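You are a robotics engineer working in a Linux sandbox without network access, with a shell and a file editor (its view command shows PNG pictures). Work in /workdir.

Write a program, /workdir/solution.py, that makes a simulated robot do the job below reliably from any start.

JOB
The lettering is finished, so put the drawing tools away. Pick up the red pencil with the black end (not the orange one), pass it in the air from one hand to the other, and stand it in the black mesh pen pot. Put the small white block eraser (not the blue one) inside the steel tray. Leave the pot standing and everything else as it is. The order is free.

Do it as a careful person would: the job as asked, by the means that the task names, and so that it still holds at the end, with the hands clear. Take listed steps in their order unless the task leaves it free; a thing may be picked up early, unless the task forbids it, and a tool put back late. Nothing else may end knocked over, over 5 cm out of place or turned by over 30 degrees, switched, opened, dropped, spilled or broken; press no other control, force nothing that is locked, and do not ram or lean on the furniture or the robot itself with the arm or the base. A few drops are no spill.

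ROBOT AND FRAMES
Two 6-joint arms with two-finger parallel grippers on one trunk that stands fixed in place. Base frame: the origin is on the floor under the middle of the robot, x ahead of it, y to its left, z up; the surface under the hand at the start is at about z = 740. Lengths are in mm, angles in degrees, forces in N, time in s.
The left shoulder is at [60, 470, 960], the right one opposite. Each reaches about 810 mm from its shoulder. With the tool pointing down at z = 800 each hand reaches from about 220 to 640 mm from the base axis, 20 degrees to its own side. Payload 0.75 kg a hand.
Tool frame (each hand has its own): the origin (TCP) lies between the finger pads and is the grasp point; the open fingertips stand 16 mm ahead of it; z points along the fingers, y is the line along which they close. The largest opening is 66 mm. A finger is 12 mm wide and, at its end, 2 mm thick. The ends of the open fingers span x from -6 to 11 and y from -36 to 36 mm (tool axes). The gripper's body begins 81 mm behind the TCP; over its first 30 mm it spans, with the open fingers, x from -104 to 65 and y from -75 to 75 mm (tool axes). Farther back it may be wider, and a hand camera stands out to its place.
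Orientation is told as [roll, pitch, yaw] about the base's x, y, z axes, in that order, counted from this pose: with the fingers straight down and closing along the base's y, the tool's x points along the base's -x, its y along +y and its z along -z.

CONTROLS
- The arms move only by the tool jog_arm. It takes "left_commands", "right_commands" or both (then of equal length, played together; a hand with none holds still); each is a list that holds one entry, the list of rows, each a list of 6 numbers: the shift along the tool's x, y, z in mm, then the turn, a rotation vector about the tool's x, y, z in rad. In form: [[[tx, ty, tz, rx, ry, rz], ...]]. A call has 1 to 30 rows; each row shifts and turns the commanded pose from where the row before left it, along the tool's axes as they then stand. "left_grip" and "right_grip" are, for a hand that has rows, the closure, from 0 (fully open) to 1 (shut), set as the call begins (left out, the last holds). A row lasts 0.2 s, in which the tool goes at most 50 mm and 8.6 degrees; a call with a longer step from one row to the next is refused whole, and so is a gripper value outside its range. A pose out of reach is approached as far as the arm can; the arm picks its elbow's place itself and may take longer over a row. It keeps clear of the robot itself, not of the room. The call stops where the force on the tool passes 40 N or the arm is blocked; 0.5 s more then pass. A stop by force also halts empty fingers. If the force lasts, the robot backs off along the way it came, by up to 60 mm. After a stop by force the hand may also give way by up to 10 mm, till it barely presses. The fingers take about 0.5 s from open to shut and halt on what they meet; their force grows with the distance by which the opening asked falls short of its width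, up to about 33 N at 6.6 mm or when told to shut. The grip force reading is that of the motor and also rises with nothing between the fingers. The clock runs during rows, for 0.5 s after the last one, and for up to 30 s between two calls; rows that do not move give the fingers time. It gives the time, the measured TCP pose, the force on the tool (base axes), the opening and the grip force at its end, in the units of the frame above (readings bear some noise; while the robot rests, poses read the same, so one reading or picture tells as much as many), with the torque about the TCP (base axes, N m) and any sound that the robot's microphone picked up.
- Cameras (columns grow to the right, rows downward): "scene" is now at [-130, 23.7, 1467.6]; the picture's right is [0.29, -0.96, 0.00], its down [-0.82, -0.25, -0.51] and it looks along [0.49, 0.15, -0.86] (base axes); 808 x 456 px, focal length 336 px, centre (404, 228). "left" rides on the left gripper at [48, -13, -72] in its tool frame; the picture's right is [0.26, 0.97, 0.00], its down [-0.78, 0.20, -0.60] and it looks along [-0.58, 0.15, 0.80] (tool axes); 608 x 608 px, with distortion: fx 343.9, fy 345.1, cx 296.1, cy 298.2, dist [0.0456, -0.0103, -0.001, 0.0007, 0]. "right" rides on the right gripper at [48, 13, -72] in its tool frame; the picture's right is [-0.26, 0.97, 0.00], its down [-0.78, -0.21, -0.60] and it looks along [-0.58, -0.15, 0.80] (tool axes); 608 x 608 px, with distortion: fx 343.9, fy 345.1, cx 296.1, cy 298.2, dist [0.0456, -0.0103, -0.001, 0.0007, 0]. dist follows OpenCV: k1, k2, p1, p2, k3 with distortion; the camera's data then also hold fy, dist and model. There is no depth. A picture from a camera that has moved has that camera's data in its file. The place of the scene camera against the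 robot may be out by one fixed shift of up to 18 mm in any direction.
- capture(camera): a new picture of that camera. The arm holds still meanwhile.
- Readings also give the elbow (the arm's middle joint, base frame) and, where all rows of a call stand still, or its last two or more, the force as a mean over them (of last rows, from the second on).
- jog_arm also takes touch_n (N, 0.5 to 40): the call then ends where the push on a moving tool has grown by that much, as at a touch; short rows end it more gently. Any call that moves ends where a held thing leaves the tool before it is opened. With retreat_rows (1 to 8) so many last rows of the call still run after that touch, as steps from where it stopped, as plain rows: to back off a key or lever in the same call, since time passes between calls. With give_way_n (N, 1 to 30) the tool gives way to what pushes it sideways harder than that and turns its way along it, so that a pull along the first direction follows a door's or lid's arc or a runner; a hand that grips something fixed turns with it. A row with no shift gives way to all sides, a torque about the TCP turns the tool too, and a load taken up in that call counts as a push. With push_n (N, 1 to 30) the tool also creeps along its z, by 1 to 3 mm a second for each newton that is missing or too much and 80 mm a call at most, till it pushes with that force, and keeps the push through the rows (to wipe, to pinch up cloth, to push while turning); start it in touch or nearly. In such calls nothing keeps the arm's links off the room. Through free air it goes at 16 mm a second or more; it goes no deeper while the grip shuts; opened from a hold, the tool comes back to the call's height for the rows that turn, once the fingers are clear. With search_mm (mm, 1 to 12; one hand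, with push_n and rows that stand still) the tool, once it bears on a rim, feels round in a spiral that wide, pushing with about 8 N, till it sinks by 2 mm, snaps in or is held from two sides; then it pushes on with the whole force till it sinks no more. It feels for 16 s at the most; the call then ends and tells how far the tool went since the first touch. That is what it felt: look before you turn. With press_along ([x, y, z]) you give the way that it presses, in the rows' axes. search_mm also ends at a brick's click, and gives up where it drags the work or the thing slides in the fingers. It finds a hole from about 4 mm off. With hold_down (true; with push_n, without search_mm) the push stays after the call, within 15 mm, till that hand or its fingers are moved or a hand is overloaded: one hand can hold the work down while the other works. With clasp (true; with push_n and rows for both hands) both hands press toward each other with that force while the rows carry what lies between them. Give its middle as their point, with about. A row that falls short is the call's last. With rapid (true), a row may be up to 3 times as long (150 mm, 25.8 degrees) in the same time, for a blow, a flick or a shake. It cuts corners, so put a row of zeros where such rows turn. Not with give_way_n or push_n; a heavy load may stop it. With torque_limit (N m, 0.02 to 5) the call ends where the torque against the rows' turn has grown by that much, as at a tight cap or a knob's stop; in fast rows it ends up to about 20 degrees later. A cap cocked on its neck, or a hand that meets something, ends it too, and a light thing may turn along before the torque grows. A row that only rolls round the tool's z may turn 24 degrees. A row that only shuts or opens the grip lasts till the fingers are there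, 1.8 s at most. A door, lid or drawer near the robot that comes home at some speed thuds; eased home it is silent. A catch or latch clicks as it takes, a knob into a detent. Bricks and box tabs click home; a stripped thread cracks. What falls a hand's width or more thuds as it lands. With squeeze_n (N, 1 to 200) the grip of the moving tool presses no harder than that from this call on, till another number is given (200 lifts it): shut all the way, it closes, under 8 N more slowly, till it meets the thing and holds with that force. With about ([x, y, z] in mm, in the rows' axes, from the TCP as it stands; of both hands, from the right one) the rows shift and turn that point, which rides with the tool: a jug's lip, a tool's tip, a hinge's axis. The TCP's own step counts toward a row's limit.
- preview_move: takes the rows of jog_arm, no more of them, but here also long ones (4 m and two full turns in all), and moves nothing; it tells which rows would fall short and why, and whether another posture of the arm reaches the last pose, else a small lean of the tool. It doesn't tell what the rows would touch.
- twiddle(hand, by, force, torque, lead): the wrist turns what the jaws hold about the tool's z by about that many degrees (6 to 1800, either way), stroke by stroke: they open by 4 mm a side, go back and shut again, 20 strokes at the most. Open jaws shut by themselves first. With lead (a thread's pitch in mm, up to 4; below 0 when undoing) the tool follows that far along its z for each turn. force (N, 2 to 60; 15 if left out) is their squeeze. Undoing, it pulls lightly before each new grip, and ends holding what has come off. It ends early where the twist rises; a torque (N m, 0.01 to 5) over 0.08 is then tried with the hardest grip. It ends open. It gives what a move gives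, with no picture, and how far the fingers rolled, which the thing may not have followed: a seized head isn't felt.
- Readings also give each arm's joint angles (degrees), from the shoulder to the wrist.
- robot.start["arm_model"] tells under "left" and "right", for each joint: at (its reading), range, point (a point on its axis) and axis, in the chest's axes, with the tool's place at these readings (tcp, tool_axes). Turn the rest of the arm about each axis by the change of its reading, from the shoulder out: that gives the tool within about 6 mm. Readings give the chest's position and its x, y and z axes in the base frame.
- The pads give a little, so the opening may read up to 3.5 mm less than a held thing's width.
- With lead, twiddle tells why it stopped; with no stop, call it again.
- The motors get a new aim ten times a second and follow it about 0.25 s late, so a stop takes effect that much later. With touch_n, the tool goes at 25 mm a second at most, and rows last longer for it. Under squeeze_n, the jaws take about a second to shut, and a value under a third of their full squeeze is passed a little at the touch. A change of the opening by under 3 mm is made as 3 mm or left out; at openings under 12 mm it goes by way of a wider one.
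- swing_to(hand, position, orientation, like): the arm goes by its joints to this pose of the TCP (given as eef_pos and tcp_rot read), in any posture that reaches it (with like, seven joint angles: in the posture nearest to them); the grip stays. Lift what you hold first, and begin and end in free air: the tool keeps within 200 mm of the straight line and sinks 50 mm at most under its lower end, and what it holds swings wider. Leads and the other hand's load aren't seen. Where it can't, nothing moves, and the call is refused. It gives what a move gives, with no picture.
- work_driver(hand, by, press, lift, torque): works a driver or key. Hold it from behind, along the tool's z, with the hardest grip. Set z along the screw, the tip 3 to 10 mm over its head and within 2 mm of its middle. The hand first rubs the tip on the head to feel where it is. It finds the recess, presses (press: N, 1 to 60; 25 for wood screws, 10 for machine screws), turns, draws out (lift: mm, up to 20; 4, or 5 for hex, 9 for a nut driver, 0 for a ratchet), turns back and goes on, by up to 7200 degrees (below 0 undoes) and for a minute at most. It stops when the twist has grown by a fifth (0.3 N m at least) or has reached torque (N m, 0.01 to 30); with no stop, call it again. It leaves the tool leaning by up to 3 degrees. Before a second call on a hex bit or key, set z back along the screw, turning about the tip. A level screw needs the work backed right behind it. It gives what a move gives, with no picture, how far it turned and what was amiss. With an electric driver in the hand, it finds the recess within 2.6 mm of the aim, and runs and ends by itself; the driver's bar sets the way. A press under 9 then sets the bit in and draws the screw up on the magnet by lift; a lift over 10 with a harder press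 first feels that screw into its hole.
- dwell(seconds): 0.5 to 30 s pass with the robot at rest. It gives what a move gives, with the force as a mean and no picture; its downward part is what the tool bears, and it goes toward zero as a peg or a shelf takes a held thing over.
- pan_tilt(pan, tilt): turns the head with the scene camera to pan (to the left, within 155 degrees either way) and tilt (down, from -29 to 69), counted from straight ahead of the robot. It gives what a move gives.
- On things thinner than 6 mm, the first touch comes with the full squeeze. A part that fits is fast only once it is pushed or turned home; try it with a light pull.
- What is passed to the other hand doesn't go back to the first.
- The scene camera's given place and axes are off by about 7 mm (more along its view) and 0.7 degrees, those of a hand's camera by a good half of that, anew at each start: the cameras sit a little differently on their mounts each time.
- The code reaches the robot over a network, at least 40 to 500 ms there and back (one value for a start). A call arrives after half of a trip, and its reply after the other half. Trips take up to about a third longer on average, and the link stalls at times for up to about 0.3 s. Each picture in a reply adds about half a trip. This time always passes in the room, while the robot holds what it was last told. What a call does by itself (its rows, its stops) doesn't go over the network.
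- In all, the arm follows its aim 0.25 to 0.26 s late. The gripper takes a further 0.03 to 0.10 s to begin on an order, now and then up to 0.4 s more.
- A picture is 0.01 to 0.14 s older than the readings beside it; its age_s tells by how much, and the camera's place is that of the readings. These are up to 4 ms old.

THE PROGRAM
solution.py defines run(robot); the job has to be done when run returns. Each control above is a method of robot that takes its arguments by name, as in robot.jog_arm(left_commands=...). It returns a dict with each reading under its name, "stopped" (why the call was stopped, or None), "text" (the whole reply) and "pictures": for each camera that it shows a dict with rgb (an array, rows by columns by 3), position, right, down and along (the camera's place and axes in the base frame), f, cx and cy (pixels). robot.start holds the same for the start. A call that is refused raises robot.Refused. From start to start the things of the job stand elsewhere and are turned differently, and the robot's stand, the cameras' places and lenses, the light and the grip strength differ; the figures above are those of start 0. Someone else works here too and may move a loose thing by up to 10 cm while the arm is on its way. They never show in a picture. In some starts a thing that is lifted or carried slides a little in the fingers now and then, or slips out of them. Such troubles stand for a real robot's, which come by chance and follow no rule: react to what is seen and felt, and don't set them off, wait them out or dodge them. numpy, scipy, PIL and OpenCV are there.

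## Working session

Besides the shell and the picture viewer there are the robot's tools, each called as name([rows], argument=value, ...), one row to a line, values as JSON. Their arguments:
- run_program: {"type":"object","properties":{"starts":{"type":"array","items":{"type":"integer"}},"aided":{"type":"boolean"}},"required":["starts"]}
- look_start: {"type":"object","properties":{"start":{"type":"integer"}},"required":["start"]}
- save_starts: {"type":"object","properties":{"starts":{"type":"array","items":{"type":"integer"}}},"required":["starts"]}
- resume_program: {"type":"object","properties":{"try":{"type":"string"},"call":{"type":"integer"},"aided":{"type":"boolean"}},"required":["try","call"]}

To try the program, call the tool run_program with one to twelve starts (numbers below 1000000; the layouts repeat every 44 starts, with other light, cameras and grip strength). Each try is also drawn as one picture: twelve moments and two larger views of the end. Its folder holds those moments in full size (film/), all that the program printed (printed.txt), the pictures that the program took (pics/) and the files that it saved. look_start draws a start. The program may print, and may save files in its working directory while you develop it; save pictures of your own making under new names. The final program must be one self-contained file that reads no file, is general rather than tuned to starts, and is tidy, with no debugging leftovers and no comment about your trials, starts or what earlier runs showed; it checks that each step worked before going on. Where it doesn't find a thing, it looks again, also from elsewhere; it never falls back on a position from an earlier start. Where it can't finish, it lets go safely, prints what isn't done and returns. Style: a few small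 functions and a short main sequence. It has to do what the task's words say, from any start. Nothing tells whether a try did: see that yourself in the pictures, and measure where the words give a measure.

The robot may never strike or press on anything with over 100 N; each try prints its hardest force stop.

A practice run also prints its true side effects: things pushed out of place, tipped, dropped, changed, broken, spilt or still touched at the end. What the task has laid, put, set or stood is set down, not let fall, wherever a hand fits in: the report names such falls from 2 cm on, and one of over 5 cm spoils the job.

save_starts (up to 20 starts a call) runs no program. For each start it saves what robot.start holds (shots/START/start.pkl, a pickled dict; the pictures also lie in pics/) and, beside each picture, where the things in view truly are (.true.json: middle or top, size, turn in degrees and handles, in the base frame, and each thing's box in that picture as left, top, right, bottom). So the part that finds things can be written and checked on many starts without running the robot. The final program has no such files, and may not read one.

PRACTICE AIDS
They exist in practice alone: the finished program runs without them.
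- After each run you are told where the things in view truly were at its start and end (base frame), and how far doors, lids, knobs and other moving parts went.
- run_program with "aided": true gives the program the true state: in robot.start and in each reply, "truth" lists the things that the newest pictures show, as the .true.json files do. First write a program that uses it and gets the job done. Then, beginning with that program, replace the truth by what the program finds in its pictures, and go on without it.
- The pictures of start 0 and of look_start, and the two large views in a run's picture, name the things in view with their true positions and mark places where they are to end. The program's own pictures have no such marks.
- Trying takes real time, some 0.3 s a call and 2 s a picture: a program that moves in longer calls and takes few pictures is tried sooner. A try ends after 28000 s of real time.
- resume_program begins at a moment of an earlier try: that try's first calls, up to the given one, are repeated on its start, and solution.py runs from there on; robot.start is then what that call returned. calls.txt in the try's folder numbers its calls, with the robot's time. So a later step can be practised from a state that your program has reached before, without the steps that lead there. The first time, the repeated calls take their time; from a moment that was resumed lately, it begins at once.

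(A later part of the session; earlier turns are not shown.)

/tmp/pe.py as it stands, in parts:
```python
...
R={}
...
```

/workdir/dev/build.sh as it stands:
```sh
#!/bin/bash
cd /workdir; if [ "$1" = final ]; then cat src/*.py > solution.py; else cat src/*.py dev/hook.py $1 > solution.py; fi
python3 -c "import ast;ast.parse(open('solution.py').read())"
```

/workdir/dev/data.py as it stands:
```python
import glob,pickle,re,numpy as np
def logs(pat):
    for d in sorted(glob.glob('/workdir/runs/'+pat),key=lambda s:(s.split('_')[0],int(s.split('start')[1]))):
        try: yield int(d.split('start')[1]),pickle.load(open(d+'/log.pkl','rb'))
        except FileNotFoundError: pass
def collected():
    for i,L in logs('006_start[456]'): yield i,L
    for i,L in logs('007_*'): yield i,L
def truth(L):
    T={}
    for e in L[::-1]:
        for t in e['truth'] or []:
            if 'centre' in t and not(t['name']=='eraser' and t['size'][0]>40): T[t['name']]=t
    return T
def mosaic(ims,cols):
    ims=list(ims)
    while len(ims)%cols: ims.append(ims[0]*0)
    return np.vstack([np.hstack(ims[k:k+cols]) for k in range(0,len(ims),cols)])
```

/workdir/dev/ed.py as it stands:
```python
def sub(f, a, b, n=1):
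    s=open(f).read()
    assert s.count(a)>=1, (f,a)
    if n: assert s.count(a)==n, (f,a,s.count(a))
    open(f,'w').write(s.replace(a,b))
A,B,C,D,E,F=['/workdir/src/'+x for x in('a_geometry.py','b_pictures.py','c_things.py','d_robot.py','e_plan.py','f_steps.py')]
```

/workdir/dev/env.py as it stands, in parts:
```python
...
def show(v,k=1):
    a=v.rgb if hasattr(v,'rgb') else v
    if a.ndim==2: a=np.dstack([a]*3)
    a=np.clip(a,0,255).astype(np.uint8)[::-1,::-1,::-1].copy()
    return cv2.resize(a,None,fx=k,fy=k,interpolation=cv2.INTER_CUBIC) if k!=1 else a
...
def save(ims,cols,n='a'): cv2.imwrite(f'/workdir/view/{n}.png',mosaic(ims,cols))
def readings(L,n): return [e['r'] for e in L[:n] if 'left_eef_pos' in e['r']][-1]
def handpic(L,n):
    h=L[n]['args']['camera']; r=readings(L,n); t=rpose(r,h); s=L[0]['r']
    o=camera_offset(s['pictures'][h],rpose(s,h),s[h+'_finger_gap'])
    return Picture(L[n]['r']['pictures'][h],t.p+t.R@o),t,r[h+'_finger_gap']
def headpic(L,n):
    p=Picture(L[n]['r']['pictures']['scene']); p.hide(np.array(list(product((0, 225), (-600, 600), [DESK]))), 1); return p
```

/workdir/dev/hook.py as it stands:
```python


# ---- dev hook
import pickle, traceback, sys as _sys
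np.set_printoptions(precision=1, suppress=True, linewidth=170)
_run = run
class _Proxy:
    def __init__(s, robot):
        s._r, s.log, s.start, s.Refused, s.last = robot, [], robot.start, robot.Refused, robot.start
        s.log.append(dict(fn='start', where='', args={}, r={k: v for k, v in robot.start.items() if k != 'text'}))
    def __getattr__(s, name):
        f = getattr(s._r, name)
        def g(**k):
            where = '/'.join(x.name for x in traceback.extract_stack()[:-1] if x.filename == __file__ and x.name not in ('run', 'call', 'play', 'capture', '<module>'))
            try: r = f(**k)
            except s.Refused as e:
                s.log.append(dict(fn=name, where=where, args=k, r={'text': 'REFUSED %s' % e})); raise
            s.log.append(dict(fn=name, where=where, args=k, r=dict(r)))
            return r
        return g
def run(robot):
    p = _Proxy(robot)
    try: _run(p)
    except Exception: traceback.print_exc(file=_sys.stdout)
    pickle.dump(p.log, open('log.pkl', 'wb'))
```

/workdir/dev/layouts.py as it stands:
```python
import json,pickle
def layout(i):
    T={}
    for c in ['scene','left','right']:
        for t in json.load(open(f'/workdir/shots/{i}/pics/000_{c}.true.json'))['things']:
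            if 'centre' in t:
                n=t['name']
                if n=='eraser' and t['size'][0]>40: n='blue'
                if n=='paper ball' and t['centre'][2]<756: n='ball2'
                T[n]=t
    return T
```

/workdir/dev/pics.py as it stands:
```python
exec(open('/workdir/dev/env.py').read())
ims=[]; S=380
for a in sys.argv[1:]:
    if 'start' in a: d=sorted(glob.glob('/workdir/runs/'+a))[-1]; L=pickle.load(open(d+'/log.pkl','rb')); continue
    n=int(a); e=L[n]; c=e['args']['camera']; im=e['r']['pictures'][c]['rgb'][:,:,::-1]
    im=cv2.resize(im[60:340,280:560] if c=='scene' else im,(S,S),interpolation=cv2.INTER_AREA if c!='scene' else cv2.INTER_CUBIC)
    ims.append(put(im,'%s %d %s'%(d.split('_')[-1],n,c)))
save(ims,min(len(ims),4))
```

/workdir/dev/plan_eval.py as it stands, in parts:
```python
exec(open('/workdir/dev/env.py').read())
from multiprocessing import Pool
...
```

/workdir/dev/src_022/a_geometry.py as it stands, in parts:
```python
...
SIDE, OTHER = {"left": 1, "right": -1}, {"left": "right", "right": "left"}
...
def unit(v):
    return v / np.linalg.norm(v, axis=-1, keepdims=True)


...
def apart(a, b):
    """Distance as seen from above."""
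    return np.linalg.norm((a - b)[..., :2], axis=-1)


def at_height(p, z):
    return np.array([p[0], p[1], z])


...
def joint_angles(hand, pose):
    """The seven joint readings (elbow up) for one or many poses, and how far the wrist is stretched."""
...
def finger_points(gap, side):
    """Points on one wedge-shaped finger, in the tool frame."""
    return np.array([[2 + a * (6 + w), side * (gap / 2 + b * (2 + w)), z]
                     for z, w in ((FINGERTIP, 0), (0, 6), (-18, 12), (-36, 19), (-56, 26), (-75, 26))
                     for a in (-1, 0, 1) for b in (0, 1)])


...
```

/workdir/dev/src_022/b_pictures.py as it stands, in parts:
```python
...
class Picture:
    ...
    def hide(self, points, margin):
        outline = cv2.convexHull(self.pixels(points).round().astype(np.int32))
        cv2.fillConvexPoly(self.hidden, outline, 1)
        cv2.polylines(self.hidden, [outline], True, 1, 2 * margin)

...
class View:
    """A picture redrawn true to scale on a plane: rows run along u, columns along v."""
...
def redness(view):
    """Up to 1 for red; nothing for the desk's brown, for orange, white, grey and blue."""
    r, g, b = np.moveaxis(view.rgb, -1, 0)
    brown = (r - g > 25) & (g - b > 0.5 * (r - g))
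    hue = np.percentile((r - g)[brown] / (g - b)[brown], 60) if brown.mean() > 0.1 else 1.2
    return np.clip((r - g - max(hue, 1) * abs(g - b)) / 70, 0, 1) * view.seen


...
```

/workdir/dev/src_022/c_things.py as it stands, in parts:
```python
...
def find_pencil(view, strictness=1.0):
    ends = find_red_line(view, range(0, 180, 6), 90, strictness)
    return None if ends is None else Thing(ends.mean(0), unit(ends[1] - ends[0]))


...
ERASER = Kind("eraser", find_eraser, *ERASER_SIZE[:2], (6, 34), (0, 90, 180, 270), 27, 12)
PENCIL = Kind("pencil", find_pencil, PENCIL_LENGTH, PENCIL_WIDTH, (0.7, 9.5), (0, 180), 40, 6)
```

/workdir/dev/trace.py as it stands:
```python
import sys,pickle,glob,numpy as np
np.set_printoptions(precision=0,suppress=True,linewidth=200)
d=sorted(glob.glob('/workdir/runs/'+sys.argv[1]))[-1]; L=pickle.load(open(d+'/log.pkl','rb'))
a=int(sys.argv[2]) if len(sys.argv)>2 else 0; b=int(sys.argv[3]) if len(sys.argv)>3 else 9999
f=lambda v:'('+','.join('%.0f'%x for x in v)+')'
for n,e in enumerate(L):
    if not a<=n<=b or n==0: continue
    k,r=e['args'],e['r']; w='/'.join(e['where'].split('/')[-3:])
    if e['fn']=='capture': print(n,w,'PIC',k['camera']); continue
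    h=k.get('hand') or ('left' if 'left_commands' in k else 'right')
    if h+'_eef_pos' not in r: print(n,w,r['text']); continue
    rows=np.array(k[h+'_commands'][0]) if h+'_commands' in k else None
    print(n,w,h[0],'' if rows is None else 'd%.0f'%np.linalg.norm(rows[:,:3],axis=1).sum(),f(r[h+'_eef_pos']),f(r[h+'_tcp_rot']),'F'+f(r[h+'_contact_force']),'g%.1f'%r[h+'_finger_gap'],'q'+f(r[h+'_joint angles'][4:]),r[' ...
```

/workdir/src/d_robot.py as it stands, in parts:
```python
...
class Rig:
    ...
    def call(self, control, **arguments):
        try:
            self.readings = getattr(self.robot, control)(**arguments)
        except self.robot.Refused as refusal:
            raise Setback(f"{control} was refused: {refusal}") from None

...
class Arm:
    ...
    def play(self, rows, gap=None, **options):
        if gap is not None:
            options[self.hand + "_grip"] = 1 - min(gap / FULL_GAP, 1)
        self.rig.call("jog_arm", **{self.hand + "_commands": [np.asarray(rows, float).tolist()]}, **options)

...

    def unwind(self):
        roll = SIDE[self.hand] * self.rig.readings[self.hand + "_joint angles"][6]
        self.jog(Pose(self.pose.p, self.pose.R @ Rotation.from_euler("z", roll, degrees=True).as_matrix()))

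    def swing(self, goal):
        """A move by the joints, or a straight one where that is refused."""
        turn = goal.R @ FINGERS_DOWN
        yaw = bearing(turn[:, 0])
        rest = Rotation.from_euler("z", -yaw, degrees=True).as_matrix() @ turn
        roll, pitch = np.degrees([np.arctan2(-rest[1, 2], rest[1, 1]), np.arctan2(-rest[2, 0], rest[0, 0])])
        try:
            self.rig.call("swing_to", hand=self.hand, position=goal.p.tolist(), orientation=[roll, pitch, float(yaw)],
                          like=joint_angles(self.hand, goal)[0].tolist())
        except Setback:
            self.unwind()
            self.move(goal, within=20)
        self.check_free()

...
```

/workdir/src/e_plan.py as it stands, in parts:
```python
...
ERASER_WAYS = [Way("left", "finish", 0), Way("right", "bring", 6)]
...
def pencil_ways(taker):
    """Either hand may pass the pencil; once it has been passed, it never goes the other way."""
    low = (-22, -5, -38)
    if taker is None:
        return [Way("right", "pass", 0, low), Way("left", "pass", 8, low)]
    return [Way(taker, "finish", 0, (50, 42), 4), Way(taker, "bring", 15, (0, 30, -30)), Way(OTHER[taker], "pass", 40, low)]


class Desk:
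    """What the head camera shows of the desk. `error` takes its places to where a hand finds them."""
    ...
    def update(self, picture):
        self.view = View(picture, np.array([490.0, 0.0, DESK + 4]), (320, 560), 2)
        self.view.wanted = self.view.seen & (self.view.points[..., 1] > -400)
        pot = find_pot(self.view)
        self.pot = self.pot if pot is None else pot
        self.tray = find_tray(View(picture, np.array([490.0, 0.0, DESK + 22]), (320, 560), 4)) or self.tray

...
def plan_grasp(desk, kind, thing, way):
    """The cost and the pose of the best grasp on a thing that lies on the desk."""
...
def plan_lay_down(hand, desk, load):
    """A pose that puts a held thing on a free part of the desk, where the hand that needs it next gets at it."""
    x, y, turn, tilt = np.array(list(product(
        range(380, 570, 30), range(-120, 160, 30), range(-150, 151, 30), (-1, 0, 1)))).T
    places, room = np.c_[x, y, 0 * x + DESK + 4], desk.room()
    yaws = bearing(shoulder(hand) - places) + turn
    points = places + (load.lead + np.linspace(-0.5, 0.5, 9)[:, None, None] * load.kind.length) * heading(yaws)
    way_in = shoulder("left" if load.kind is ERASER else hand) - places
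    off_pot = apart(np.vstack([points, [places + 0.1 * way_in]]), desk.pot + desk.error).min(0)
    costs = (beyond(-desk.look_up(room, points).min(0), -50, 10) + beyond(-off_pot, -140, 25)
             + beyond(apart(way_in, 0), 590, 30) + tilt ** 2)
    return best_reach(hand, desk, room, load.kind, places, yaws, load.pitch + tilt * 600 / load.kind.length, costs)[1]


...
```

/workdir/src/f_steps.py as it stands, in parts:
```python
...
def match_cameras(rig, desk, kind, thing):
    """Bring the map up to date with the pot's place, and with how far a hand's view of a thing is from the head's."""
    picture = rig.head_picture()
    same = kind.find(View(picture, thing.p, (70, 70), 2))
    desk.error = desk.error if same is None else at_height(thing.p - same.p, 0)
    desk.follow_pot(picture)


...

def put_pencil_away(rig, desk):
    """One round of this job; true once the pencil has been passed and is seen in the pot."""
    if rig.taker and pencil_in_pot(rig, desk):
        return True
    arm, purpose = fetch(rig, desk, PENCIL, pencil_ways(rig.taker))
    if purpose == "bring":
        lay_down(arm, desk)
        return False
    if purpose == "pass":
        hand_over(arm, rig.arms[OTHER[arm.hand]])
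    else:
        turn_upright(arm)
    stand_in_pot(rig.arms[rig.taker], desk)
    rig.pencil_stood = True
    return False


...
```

```bash
cd /workdir && python3 dev/sum.py '025_*'; python3 dev/trace.py 025_start179 20 44 | cut -c1-150;  python3 dev/trace.py 025_start180 38 60 | cut -c1-150
```

```text
176 20 z754; r17.1; 27 z756; 51 z766; l28.8; 59 z768; 82 z754; r6.0; l2.1; l3.9; aim; aim; 130 z874
177 20 z764; r26.6; 28 z762; 50 z757; l17.4; 58 z764; 81 z758; r5.9; l0.6; l3.1; aim; aim; aim; 127 z870
179 19 z753; r29.2; 23 REF; 41 z757; 63 z762; l18.4; 71 z765; 94 z756; r7.1; l5.8; l5.1; aim; aim; 136 z889
180 20 z757; l17.5; 28 z763; 52 z759; r0.0; 74 z758; r6.8; l2.9; aim; aim; 113 z882
185 20 z764; l17.4; 29 z764; 52 z758; r6.7; l7.0; l5.3; aim; aim; 96 z876
189 20 z757; l18.1; 28 z776; 51 z763; r6.0; l2.0; l3.6; aim; aim; 98 z868
192 20 z750; r17.6; 24 REF; 42 z763; 64 z756; l18.0; 73 z762; 96 z756; r6.8; l2.5; aim; aim; 136 z876
194 19 z766; r31.1; 23 REF; 41 z758; 63 z759; l17.9; 72 z762; 96 z757; r7.0; l7.0; l6.4; l3.9; aim; aim; 141 z890
195 24 z761; l17.6; 32 z764; 55 z760; r6.2; l6.2; l3.9; aim; aim; 100 z879
201 19 z764; l17.4; 28 z765; 52 z758; r6.7; l4.6; aim; aim; 93 z883
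203 20 z759; r17.2; 26 z760; 47 z757; l17.2; 56 z761; 79 z755; r6.0; l6.3; l4.6; aim; aim; 122 z876
208 21 z758; l17.2; 29 z770; 52 z761; r6.9; l6.2; l4.6; aim; aim; 98 z881
20 fetch/pick_up/grip r d0 (456,-163,753) (-1,28,-67) F(-16,-9,10) g29.2 q(35,55,72) 
21 rise/move/jog r d192 (453,-164,922) (-3,28,-68) F(-2,-0,-9) g29.2 q(29,76,86) 
22 travel/unwind/jog r d0 (454,-165,926) (28,4,20) F(12,6,-2) g29.2 q(29,76,1) 
23 lay_down/travel/swing REFUSED it found no way there; nothing moved
24 swing/unwind/jog r d0 (454,-164,927) (28,4,20) F(2,2,-4) g29.2 q(29,76,-0) 
25 swing/move/jog r d253 (387,28,956) (5,35,-115) F(-10,-17,-3) g29.2 q(-1,39,175) 
26 swing/move/jog r d50 (387,28,956) (5,35,-116) F(-11,-17,-4) g29.2 q(-1,40,175) 
27 swing/move/jog r d50 (387,29,956) (5,35,-116) F(-12,-18,-3) g29.2 q(-1,40,175) 
28 swing/move/jog r d49 (387,30,956) (4,35,-117) F(-12,-17,-3) g29.2 q(-1,40,175) 
29 reach/move/jog r d181 (388,32,954) (3,35,-118) F(-1,-3,4) g29.2 q(0,40,176) 
30 reach/move/jog r d178 (388,32,945) (3,34,-118) F(-8,-11,0) g29.2 q(0,40,176) 
31 reach/move/jog r d170 (389,33,940) (2,34,-119) F(-11,-16,-2) g29.2 q(1,40,176) 
32 reach/move/jog r d165 (389,33,935) (1,34,-120) F(-10,-15,1) g29.2 q(2,39,176) 
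33 rise/move/jog r d105 (392,35,1016) (1,32,-120) F(-1,-1,-10) g29.2 q(2,57,176) 
34 travel/unwind/jog r d0 (392,35,1024) (2,-33,55) F(10,15,1) g29.2 q(1,57,1) 
35 park/travel/swing r  (282,-419,976) (0,1,10) F(12,4,2) g29.2 q(0,74,2) 
36 attempt/<lambda>/survey r  (281,-419,976) (0,1,10) F(12,4,1) g29.2 q(0,74,2) 
37 <lambda>/survey/head_picture PIC scene
38 lay_down/travel/swing r  (368,41,935) (7,27,-151) F(-9,-22,-3) g28.9 q(-24,67,-135) 
39 reach/move/jog r d151 (375,61,788) (6,28,-151) F(-6,-15,5) g28.9 q(-29,49,-126) 
40 lay_down/set_down/touch_down r d0 (376,62,757) (6,28,-151) F(-8,-18,8) g28.9 q(-30,46,-124) 
41 lay_down/set_down/touch_down r d0 (376,63,757) (6,29,-151) F(-8,-19,8) g28.9 q(-30,46,-124) 
42 set_down/let_go/grip r d0 (378,63,758) (6,29,-151) F(-9,-20,10) g39.8 q(-31,46,-124) 
43 rise/move/jog r d224 (365,36,950) (7,27,-150) F(-2,-2,-9) g40.8 q(-23,67,-136) 
44 park/park/grip r d0 (364,36,951) (7,27,-150) F(1,1,-8) g66.0 q(-23,68,-136) 
38 fetch/look_over/look PIC right
39 fetch/match_cameras/head_picture PIC scene
40 pick_up/travel/swing r  (528,-118,936) (3,-18,46) F(-18,-12,-3) g66.1 q(8,66,-15) 
41 fetch/pick_up/grip r d0 (531,-117,936) (3,-19,47) F(3,2,4) g40.0 q(8,65,-15) 
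42 reach/move/jog r d116 (536,-114,827) (3,-20,47) F(3,3,6) g40.0 q(10,48,-18) 
43 pick_up/steer/look PIC right
44 reach/move/jog r d45 (530,-113,782) (3,-20,46) F(4,3,6) g40.0 q(11,42,-19) 
45 pick_up/steer/look PIC right
46 reach/move/jog r d5 (528,-111,775) (3,-20,46) F(-15,-13,3) g40.0 q(10,42,-19) 
47 reach/move/jog r d5 (531,-110,777) (3,-20,47) F(-16,-12,3) g40.0 q(10,42,-18) 
48 fetch/pick_up/touch_down r d0 (532,-109,759) (2,-20,47) F(-11,-8,9) g40.0 q(10,40,-19) 
49 fetch/pick_up/touch_down r d0 (532,-109,759) (2,-20,47) F(-15,-12,8) g40.0 q(10,40,-19) 
50 fetch/pick_up/grip r d0 (534,-109,759) (2,-20,47) F(-16,-12,8) g17.8 q(10,40,-19) 
51 fetch/pick_up/touch_down r d0 (534,-109,759) (2,-20,47) F(-10,-9,10) g17.8 q(10,40,-19) 
52 fetch/pick_up/touch_down r d0 (534,-109,759) (2,-20,47) F(-9,-8,8) g17.8 q(10,40,-19) 
53 fetch/pick_up/grip r d0 (536,-106,765) (2,-21,46) F(-3,-4,11) g0.0 q(10,40,-18) 
54 park/let_go/grip r d0 (536,-105,766) (2,-21,46) F(7,4,0) g25.9 q(10,40,-18) 
55 rise/move/jog r d215 (524,-112,942) (3,-18,47) F(-0,-0,-8) g25.9 q(7,67,-14) 
56 park/park/grip r d0 (524,-112,943) (3,-18,47) F(1,1,-7) g66.1 q(7,68,-14) 
57 park/travel/swing r  (282,-418,976) (0,1,10) F(12,4,1) g66.1 q(0,74,3) 
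58 attempt/<lambda>/survey r  (281,-419,975) (0,1,10) F(12,4,1) g66.1 q(0,74,3) 
59 <lambda>/survey/head_picture PIC scene
60 look_over/travel/swing r  (460,-168,939) (0,1,37) F(-16,-13,-4) g66.1 q(0,82,-0) 
```

```bash
cd /workdir && python3 dev/pics.py 025_start180 43 45 66 68; python3 dev/trace.py 025_start180 61 76 | cut -c1-150
```

```text
61 fetch/look_over/look PIC right
62 fetch/match_cameras/head_picture PIC scene
63 pick_up/travel/swing r  (540,-119,936) (-0,-18,33) F(-18,-12,-3) g66.1 q(-1,66,4) 
64 fetch/pick_up/grip r d0 (543,-118,936) (-0,-19,33) F(-19,-14,-4) g34.0 q(-2,66,4) 
65 reach/move/jog r d116 (553,-111,824) (0,-20,32) F(3,2,5) g34.0 q(-2,48,5) 
66 pick_up/steer/look PIC right
67 reach/move/jog r d41 (547,-108,781) (0,-20,32) F(-9,-8,4) g34.0 q(-2,44,6) 
68 pick_up/steer/look PIC right
69 reach/move/jog r d3 (549,-106,778) (-0,-20,33) F(0,-0,4) g34.0 q(-3,44,6) 
70 fetch/pick_up/touch_down r d0 (550,-104,759) (-0,-21,33) F(-14,-11,7) g33.8 q(-3,41,6) 
71 fetch/pick_up/touch_down r d0 (550,-104,759) (-0,-21,33) F(-15,-12,10) g33.8 q(-3,41,6) 
72 fetch/pick_up/grip r d0 (548,-100,758) (0,-21,33) F(-10,-5,10) g12.2 q(-2,41,6) 
73 fetch/pick_up/touch_down r d0 (548,-100,758) (0,-21,33) F(-4,-1,10) g12.2 q(-2,41,6) 
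74 fetch/pick_up/touch_down r d0 (548,-100,758) (0,-21,33) F(-4,-2,10) g12.2 q(-2,41,6) 
75 fetch/pick_up/grip r d0 (548,-100,758) (0,-21,33) F(-12,-8,7) g6.8 q(-2,41,6) 
76 rise/move/jog r d187 (540,-111,910) (-1,-18,33) F(-1,-0,-9) g6.8 q(-2,64,5) 
```

View /workdir/view/a.png

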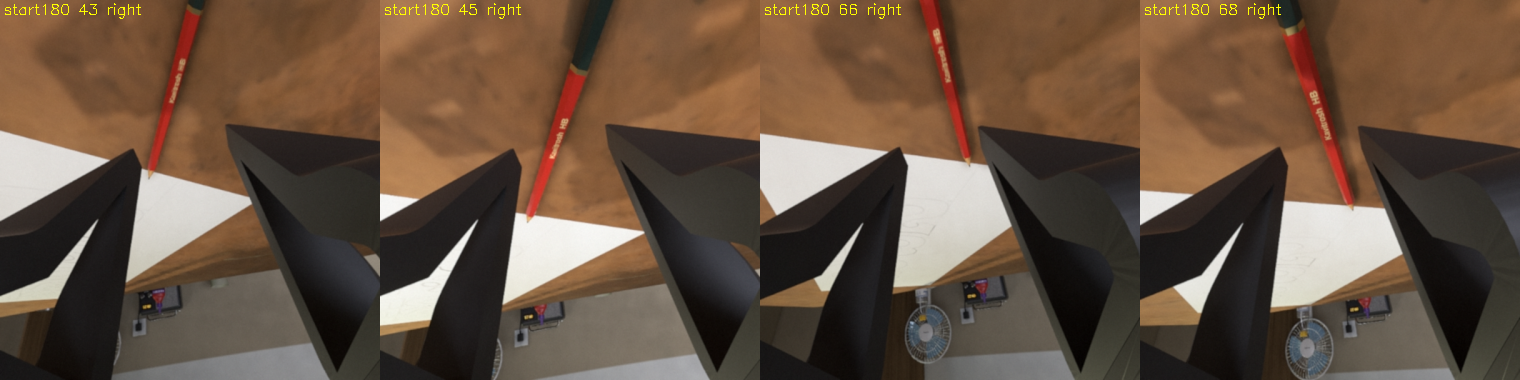

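```bash
cd /workdir && cat > dev/replan.py <<'EOF'
exec(open('/workdir/dev/env.py').read())
ims=[]
for i,L in logs(sys.argv[1]):
    for n,e in enumerate(L):
        if e['fn']!='capture': continue
        w=e['where']
        if 'survey' in w: d=Desk(); d.update(headpic(L,n))
        if 'match_cameras' in w:
            kind=PENCIL if 'put_pencil' in w else ERASER
            pic,t,g=handpic(L,n-1); h=L[n-1]['args']['camera']
            for side in (1,-1):
                f=finger_points(g,side); pic.hide(t.p+f[f[:,2]>-40]@t.R.T,2)
            rough=kind.find(d.view,.8); th=kind.find(View(pic,at_height(rough.p,745),(200,200),2))
            if th is None: print(i,n,'none'); continue
            same=kind.find(View(headpic(L,n),th.p,(70,70),2))
            d.error=d.error if same is None else at_height(th.p-same.p,0)
            way=[x for x in (pencil_ways(None) if kind is PENCIL else ERASER_WAYS) if x.hand==h][0]
            c0=plan_grasp(d,kind,rough._replace(p=rough.p+d.error),way)[0]
            c,P=plan_grasp(d,kind,th,way)
            ask=np.degrees(np.arcsin(abs(unit(P.R[:,1]*[1,1,0])@th.along)))
            print(i,n,kind.name[0],h[0],'hand-head',(th.p-rough.p)[:2],'error',d.error[:2] if same else None,'dang %.0f'%np.degrees(np.arccos(min(abs(th.along@rough.along),1))),'cost %.1f (%.1f) askew %.0f pitch %.0f'%(c,c0,ask,np.degrees(np.arcsin(-P.R[2,0]))))
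EOF
python3 dev/replan.py '025_*'
```

```text
176 7 e r hand-head [-10. -18.] error [-10. -18.] dang 0 cost 8.1 (8.1) askew 7 pitch 28
176 36 e l hand-head [-8. 16.] error [-8. 16.] dang 6 cost 9.9 (9.4) askew 84 pitch 32
176 70 p r hand-head [-13.2 -21.7] error [-12.  -22.9] dang 2 cost 1.6 (1.4) askew 10 pitch 24
177 7 e r hand-head [-4. 20.] error [-4. 20.] dang 12 cost 14.3 (15.2) askew 90 pitch 36
177 37 e l hand-head [ 4. 16.] error [ 6. 16.] dang 6 cost 0.1 (0.1) askew 0 pitch 4
177 69 p r hand-head [-4.6 19. ] error [-3.3 18.4] dang 3 cost 0.8 (0.7) askew 10 pitch 12
179 7 e r hand-head [6. 8.] error [8. 8.] dang 6 cost 9.0 (8.5) askew 83 pitch -28
179 50 e l hand-head [-6. -6.] error [-6. -4.] dang 0 cost 0.8 (0.7) askew 7 pitch 16
179 82 p r hand-head [8.8 6.5] error [9.7 6.1] dang 3 cost 0.0 (0.0) askew 0 pitch -0
180 8 e l hand-head [10.  4.] error [10.  4.] dang 0 cost 0.2 (0.2) askew 0 pitch 12
180 39 p r hand-head [15.7 -9.2] error [202.5  -4. ] dang 6 cost 46.6 (430.8) askew 31 pitch 20
180 62 p r hand-head [18.5 -6.6] error [25.3 -1.9] dang 4 cost 0.6 (0.7) askew 0 pitch 20
185 7 e l hand-head [ 16. -22.] error [ 16. -20.] dang 0 cost 6.9 (6.7) askew 7 pitch 40
185 40 p r hand-head [ 6.  -6.6] error [ 7.1 -6.7] dang 0 cost 0.4 (0.4) askew 0 pitch 12
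189 7 e l hand-head [ 8. 14.] error [10. 14.] dang 12 cost 5.6 (6.4) askew 20 pitch 32
189 39 p r hand-head [24.2 19.4] error [25.1 19.2] dang 7 cost 3.3 (5.5) askew 12 pitch 32
192 8 e r hand-head [ -2. -12.] error [  0. -12.] dang 0 cost 9.3 (9.2) askew 16 pitch -24
192 51 e l hand-head [-6.  4.] error [-4.  6.] dang 6 cost 0.3 (0.3) askew 0 pitch -4
192 84 p r hand-head [ -1. -13.] error [ -0.4 -13.9] dang 3 cost 0.0 (0.0) askew 0 pitch 4
194 7 e r hand-head [ 0. 22.] error [ 0. 20.] dang 12 cost 11.8 (9.9) askew 78 pitch -28
194 50 e l hand-head [ 0. 14.] error [ 0. 14.] dang 6 cost 0.2 (0.6) askew 7 pitch -0
194 83 p r hand-head [ 7.1 22.1] error [ 8.4 21.7] dang 2 cost 0.0 (0.0) askew 0 pitch -0
195 9 e l hand-head [16.  0.] error [16.  2.] dang 6 cost 3.4 (3.2) askew 0 pitch 36
195 43 p r hand-head [10.6 -5.3] error [11.8 -5.3] dang 1 cost 8.8 (9.1) askew 13 pitch 32
201 7 e l hand-head [-12. -36.] error [-12. -36.] dang 6 cost 1.9 (1.9) askew 0 pitch 32
201 39 p r hand-head [-24.2 -10.3] error [-23.4 -11.6] dang 5 cost 1.3 (0.5) askew 10 pitch 8
203 7 e r hand-head [-8.  4.] error [-6.  4.] dang 0 cost 6.3 (6.2) askew 7 pitch 4
203 35 e l hand-head [-8. 20.] error [-8. 20.] dang 6 cost 0.6 (0.5) askew 0 pitch -4
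203 67 p r hand-head [-7.6 -2.8] error [-6.  -3.3] dang 7 cost 8.2 (5.1) askew 14 pitch 36
208 8 e l hand-head [14. -8.] error [16. -8.] dang 12 cost 0.5 (0.4) askew 0 pitch 12
208 40 p r hand-head [13.1 -9.5] error [14.1 -9.5] dang 3 cost 11.8 (17.8) askew 14 pitch 40
```

```bash
cd /workdir && python3 - <<'EOF'
exec(open('/workdir/dev/env.py').read())
L=pickle.load(open('runs/025_start180/log.pkl','rb'))
pic=headpic(L,39); v=View(pic,np.array([480.,-90,745]),(200,160),1)
same=find_pencil(View(pic,np.array([575.,-105,745]),(70,70),2)); print(same)
save([show(v),show(redness(v)*255)],2)
EOF
```

```text
None
```

View /workdir/view/a.png

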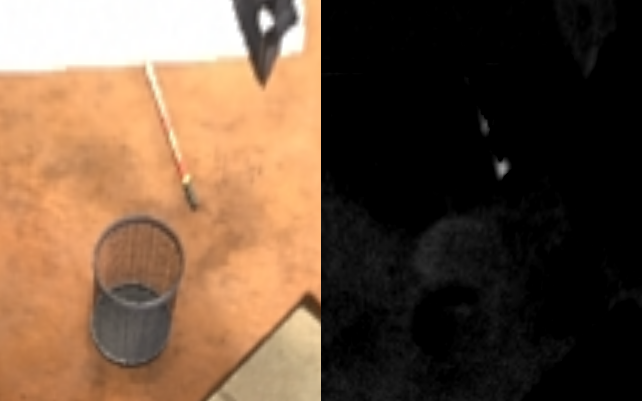

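```bash
cd /workdir && cat > /tmp/e7.py <<'EOF'
exec(open('/workdir/dev/ed.py').read())
sub(F,'''    desk.error = desk.error if same is None else at_height(thing.p - same.p, 0)
''','''    if same is not None and apart(same.p, thing.p) < 55:
        desk.error = at_height(thing.p - same.p, 0)
''')
sub(E,'range(-150, 151, 30), (-1, 0, 1)','range(-120, 121, 30), range(-2, 3)')
sub(E,'tilt * 600 / load.kind.length','tilt * 650 / load.kind.length')
s=open(D).read()
a=s.index('    def unwind'); b=s.index('    def swing')
s=s[:a]+'''    def roll_to(self, angle):
        """Turn the last joint on the spot: a straight move would take the shorter way, into the joint's stop."""
        turn = np.radians(SIDE[self.hand] * (self.rig.readings[self.hand + "_joint angles"][6] - angle))
        count = int(abs(turn) / 0.2) + 1
        self.play([[0, 0, 0, 0, 0, turn / count]] * count)

'''+s[b:]
open(D,'w').write(s)
sub(D,'''        try:
            self.rig.call("swing_to", hand=self.hand, position=goal.p.tolist(), orientation=[roll, pitch, float(yaw)],
                          like=joint_angles(self.hand, goal)[0].tolist())
        except Setback:
            self.unwind()
''','''        angles = joint_angles(self.hand, goal)[0]
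        try:
            self.rig.call("swing_to", hand=self.hand, position=goal.p.tolist(), orientation=[roll, pitch, float(yaw)],
                          like=angles.tolist())
        except Setback:
            self.roll_to(angles[6])
''')
sub(D,'            self.unwind()\n','            self.roll_to(0)\n')
EOF
python3 /tmp/e7.py;  time python3 dev/plan_eval.py | grep '>' | sed 's/P.*| E//'
```

```text
 0   9.0 r(440, -38) a10 p 32 r  5 s480 b23 q -53 pot 27 > r(378, -91) a 0 p 12 r  0 s460 b38 q  40 pot 29 then 7.5 6.5
 1  25.5 r(622, -57) a79 p 40 r -5 s572 b26 q -27 pot 14 > r(378,  -3) a 0 p 20 r -0 s498 b33 q   0 pot 40 then 0.8 6.1
 2  90.1 r(554, -98) a22 p  8 r 12 s571 b55 q  36 pot -5 > r(379,  -1) a 0 p  8 r  0 s539 b54 q   0 pot 47 then 0.8 6.1
 3   8.2 r(456,-158) a90 p-24 r  0 s500 b57 q  72 pot 34 > r(375,  87) a 0 p-24 r-11 s568 b47 q-105 pot 29 then 0.1 9.7
10   7.3 r(537, -45) a 0 p 28 r  0 s547 b33 q  11 pot 72 > r(467,  25) a 0 p 28 r  5 s549 b34 q -12 pot 28 then 1.4 8.0
11   7.0 r(504, -64) a 7 p 20 r -0 s547 b48 q  50 pot 84 > r(437,  -3) a 0 p 20 r  0 s532 b39 q  -0 pot 32 then 1.6 6.4
12   8.2 r(548, -86) a90 p 24 r -0 s551 b43 q -43 pot140 > r(437,  26) a 0 p 24 r  0 s542 b37 q  -0 pot 27 then 1.2 7.4
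15   7.4 r(512, -85) a90 p 16 r  0 s543 b47 q -26 pot 52 > r(377,  58) a 0 p 16 r -6 s562 b51 q   8 pot 29 then 0.5 7.7
16   8.9 r(473,-112) a16 p-24 r  5 s549 b67 q  59 pot 29 > r(375,  87) a 0 p-24 r-11 s568 b47 q-105 pot 20 then 0.1 10.5
18   9.3 r(470,-122) a87 p-28 r  5 s548 b70 q  55 pot 29 > r(375,  87) a 0 p-28 r-11 s563 b45 q-100 pot 21 then 0.1 11.4
27   6.7 r(501, -95) a 0 p 16 r  0 s547 b55 q  65 pot 32 > r(377,  28) a 0 p 16 r -6 s536 b45 q   9 pot 33 then 0.5 6.6
30   8.9 r(453,   8) a 7 p 32 r -0 s536 b38 q -64 pot 25 > r(378, -61) a 0 p 12 r  0 s484 b42 q  39 pot 51 then 3.0 6.0
33   7.5 r(505, -75) a90 p 16 r  0 s548 b50 q  39 pot 80 > r(438,  -3) a 0 p 16 r  0 s546 b47 q   0 pot 27 then 1.9 6.9
34  10.3 r(563, -46) a10 p-32 r  5 s559 b35 q 132 pot 33 > r(374,  30) a 0 p-32 r  0 s547 b55 q -89 pot 27 then 1.1 8.6
real	0m34.074s
user	0m59.596s
sys	0m4.461s
```

```bash
cd /workdir && dev/build.sh; rm -rf dev/src_026; cp -r src dev/src_026; python3 -c "print([220+k for k in (3,16,18,26,28,29,31,34,35,30,2,21)])"
```

```text
[223, 236, 238, 246, 248, 249, 251, 254, 255, 250, 222, 241]
```

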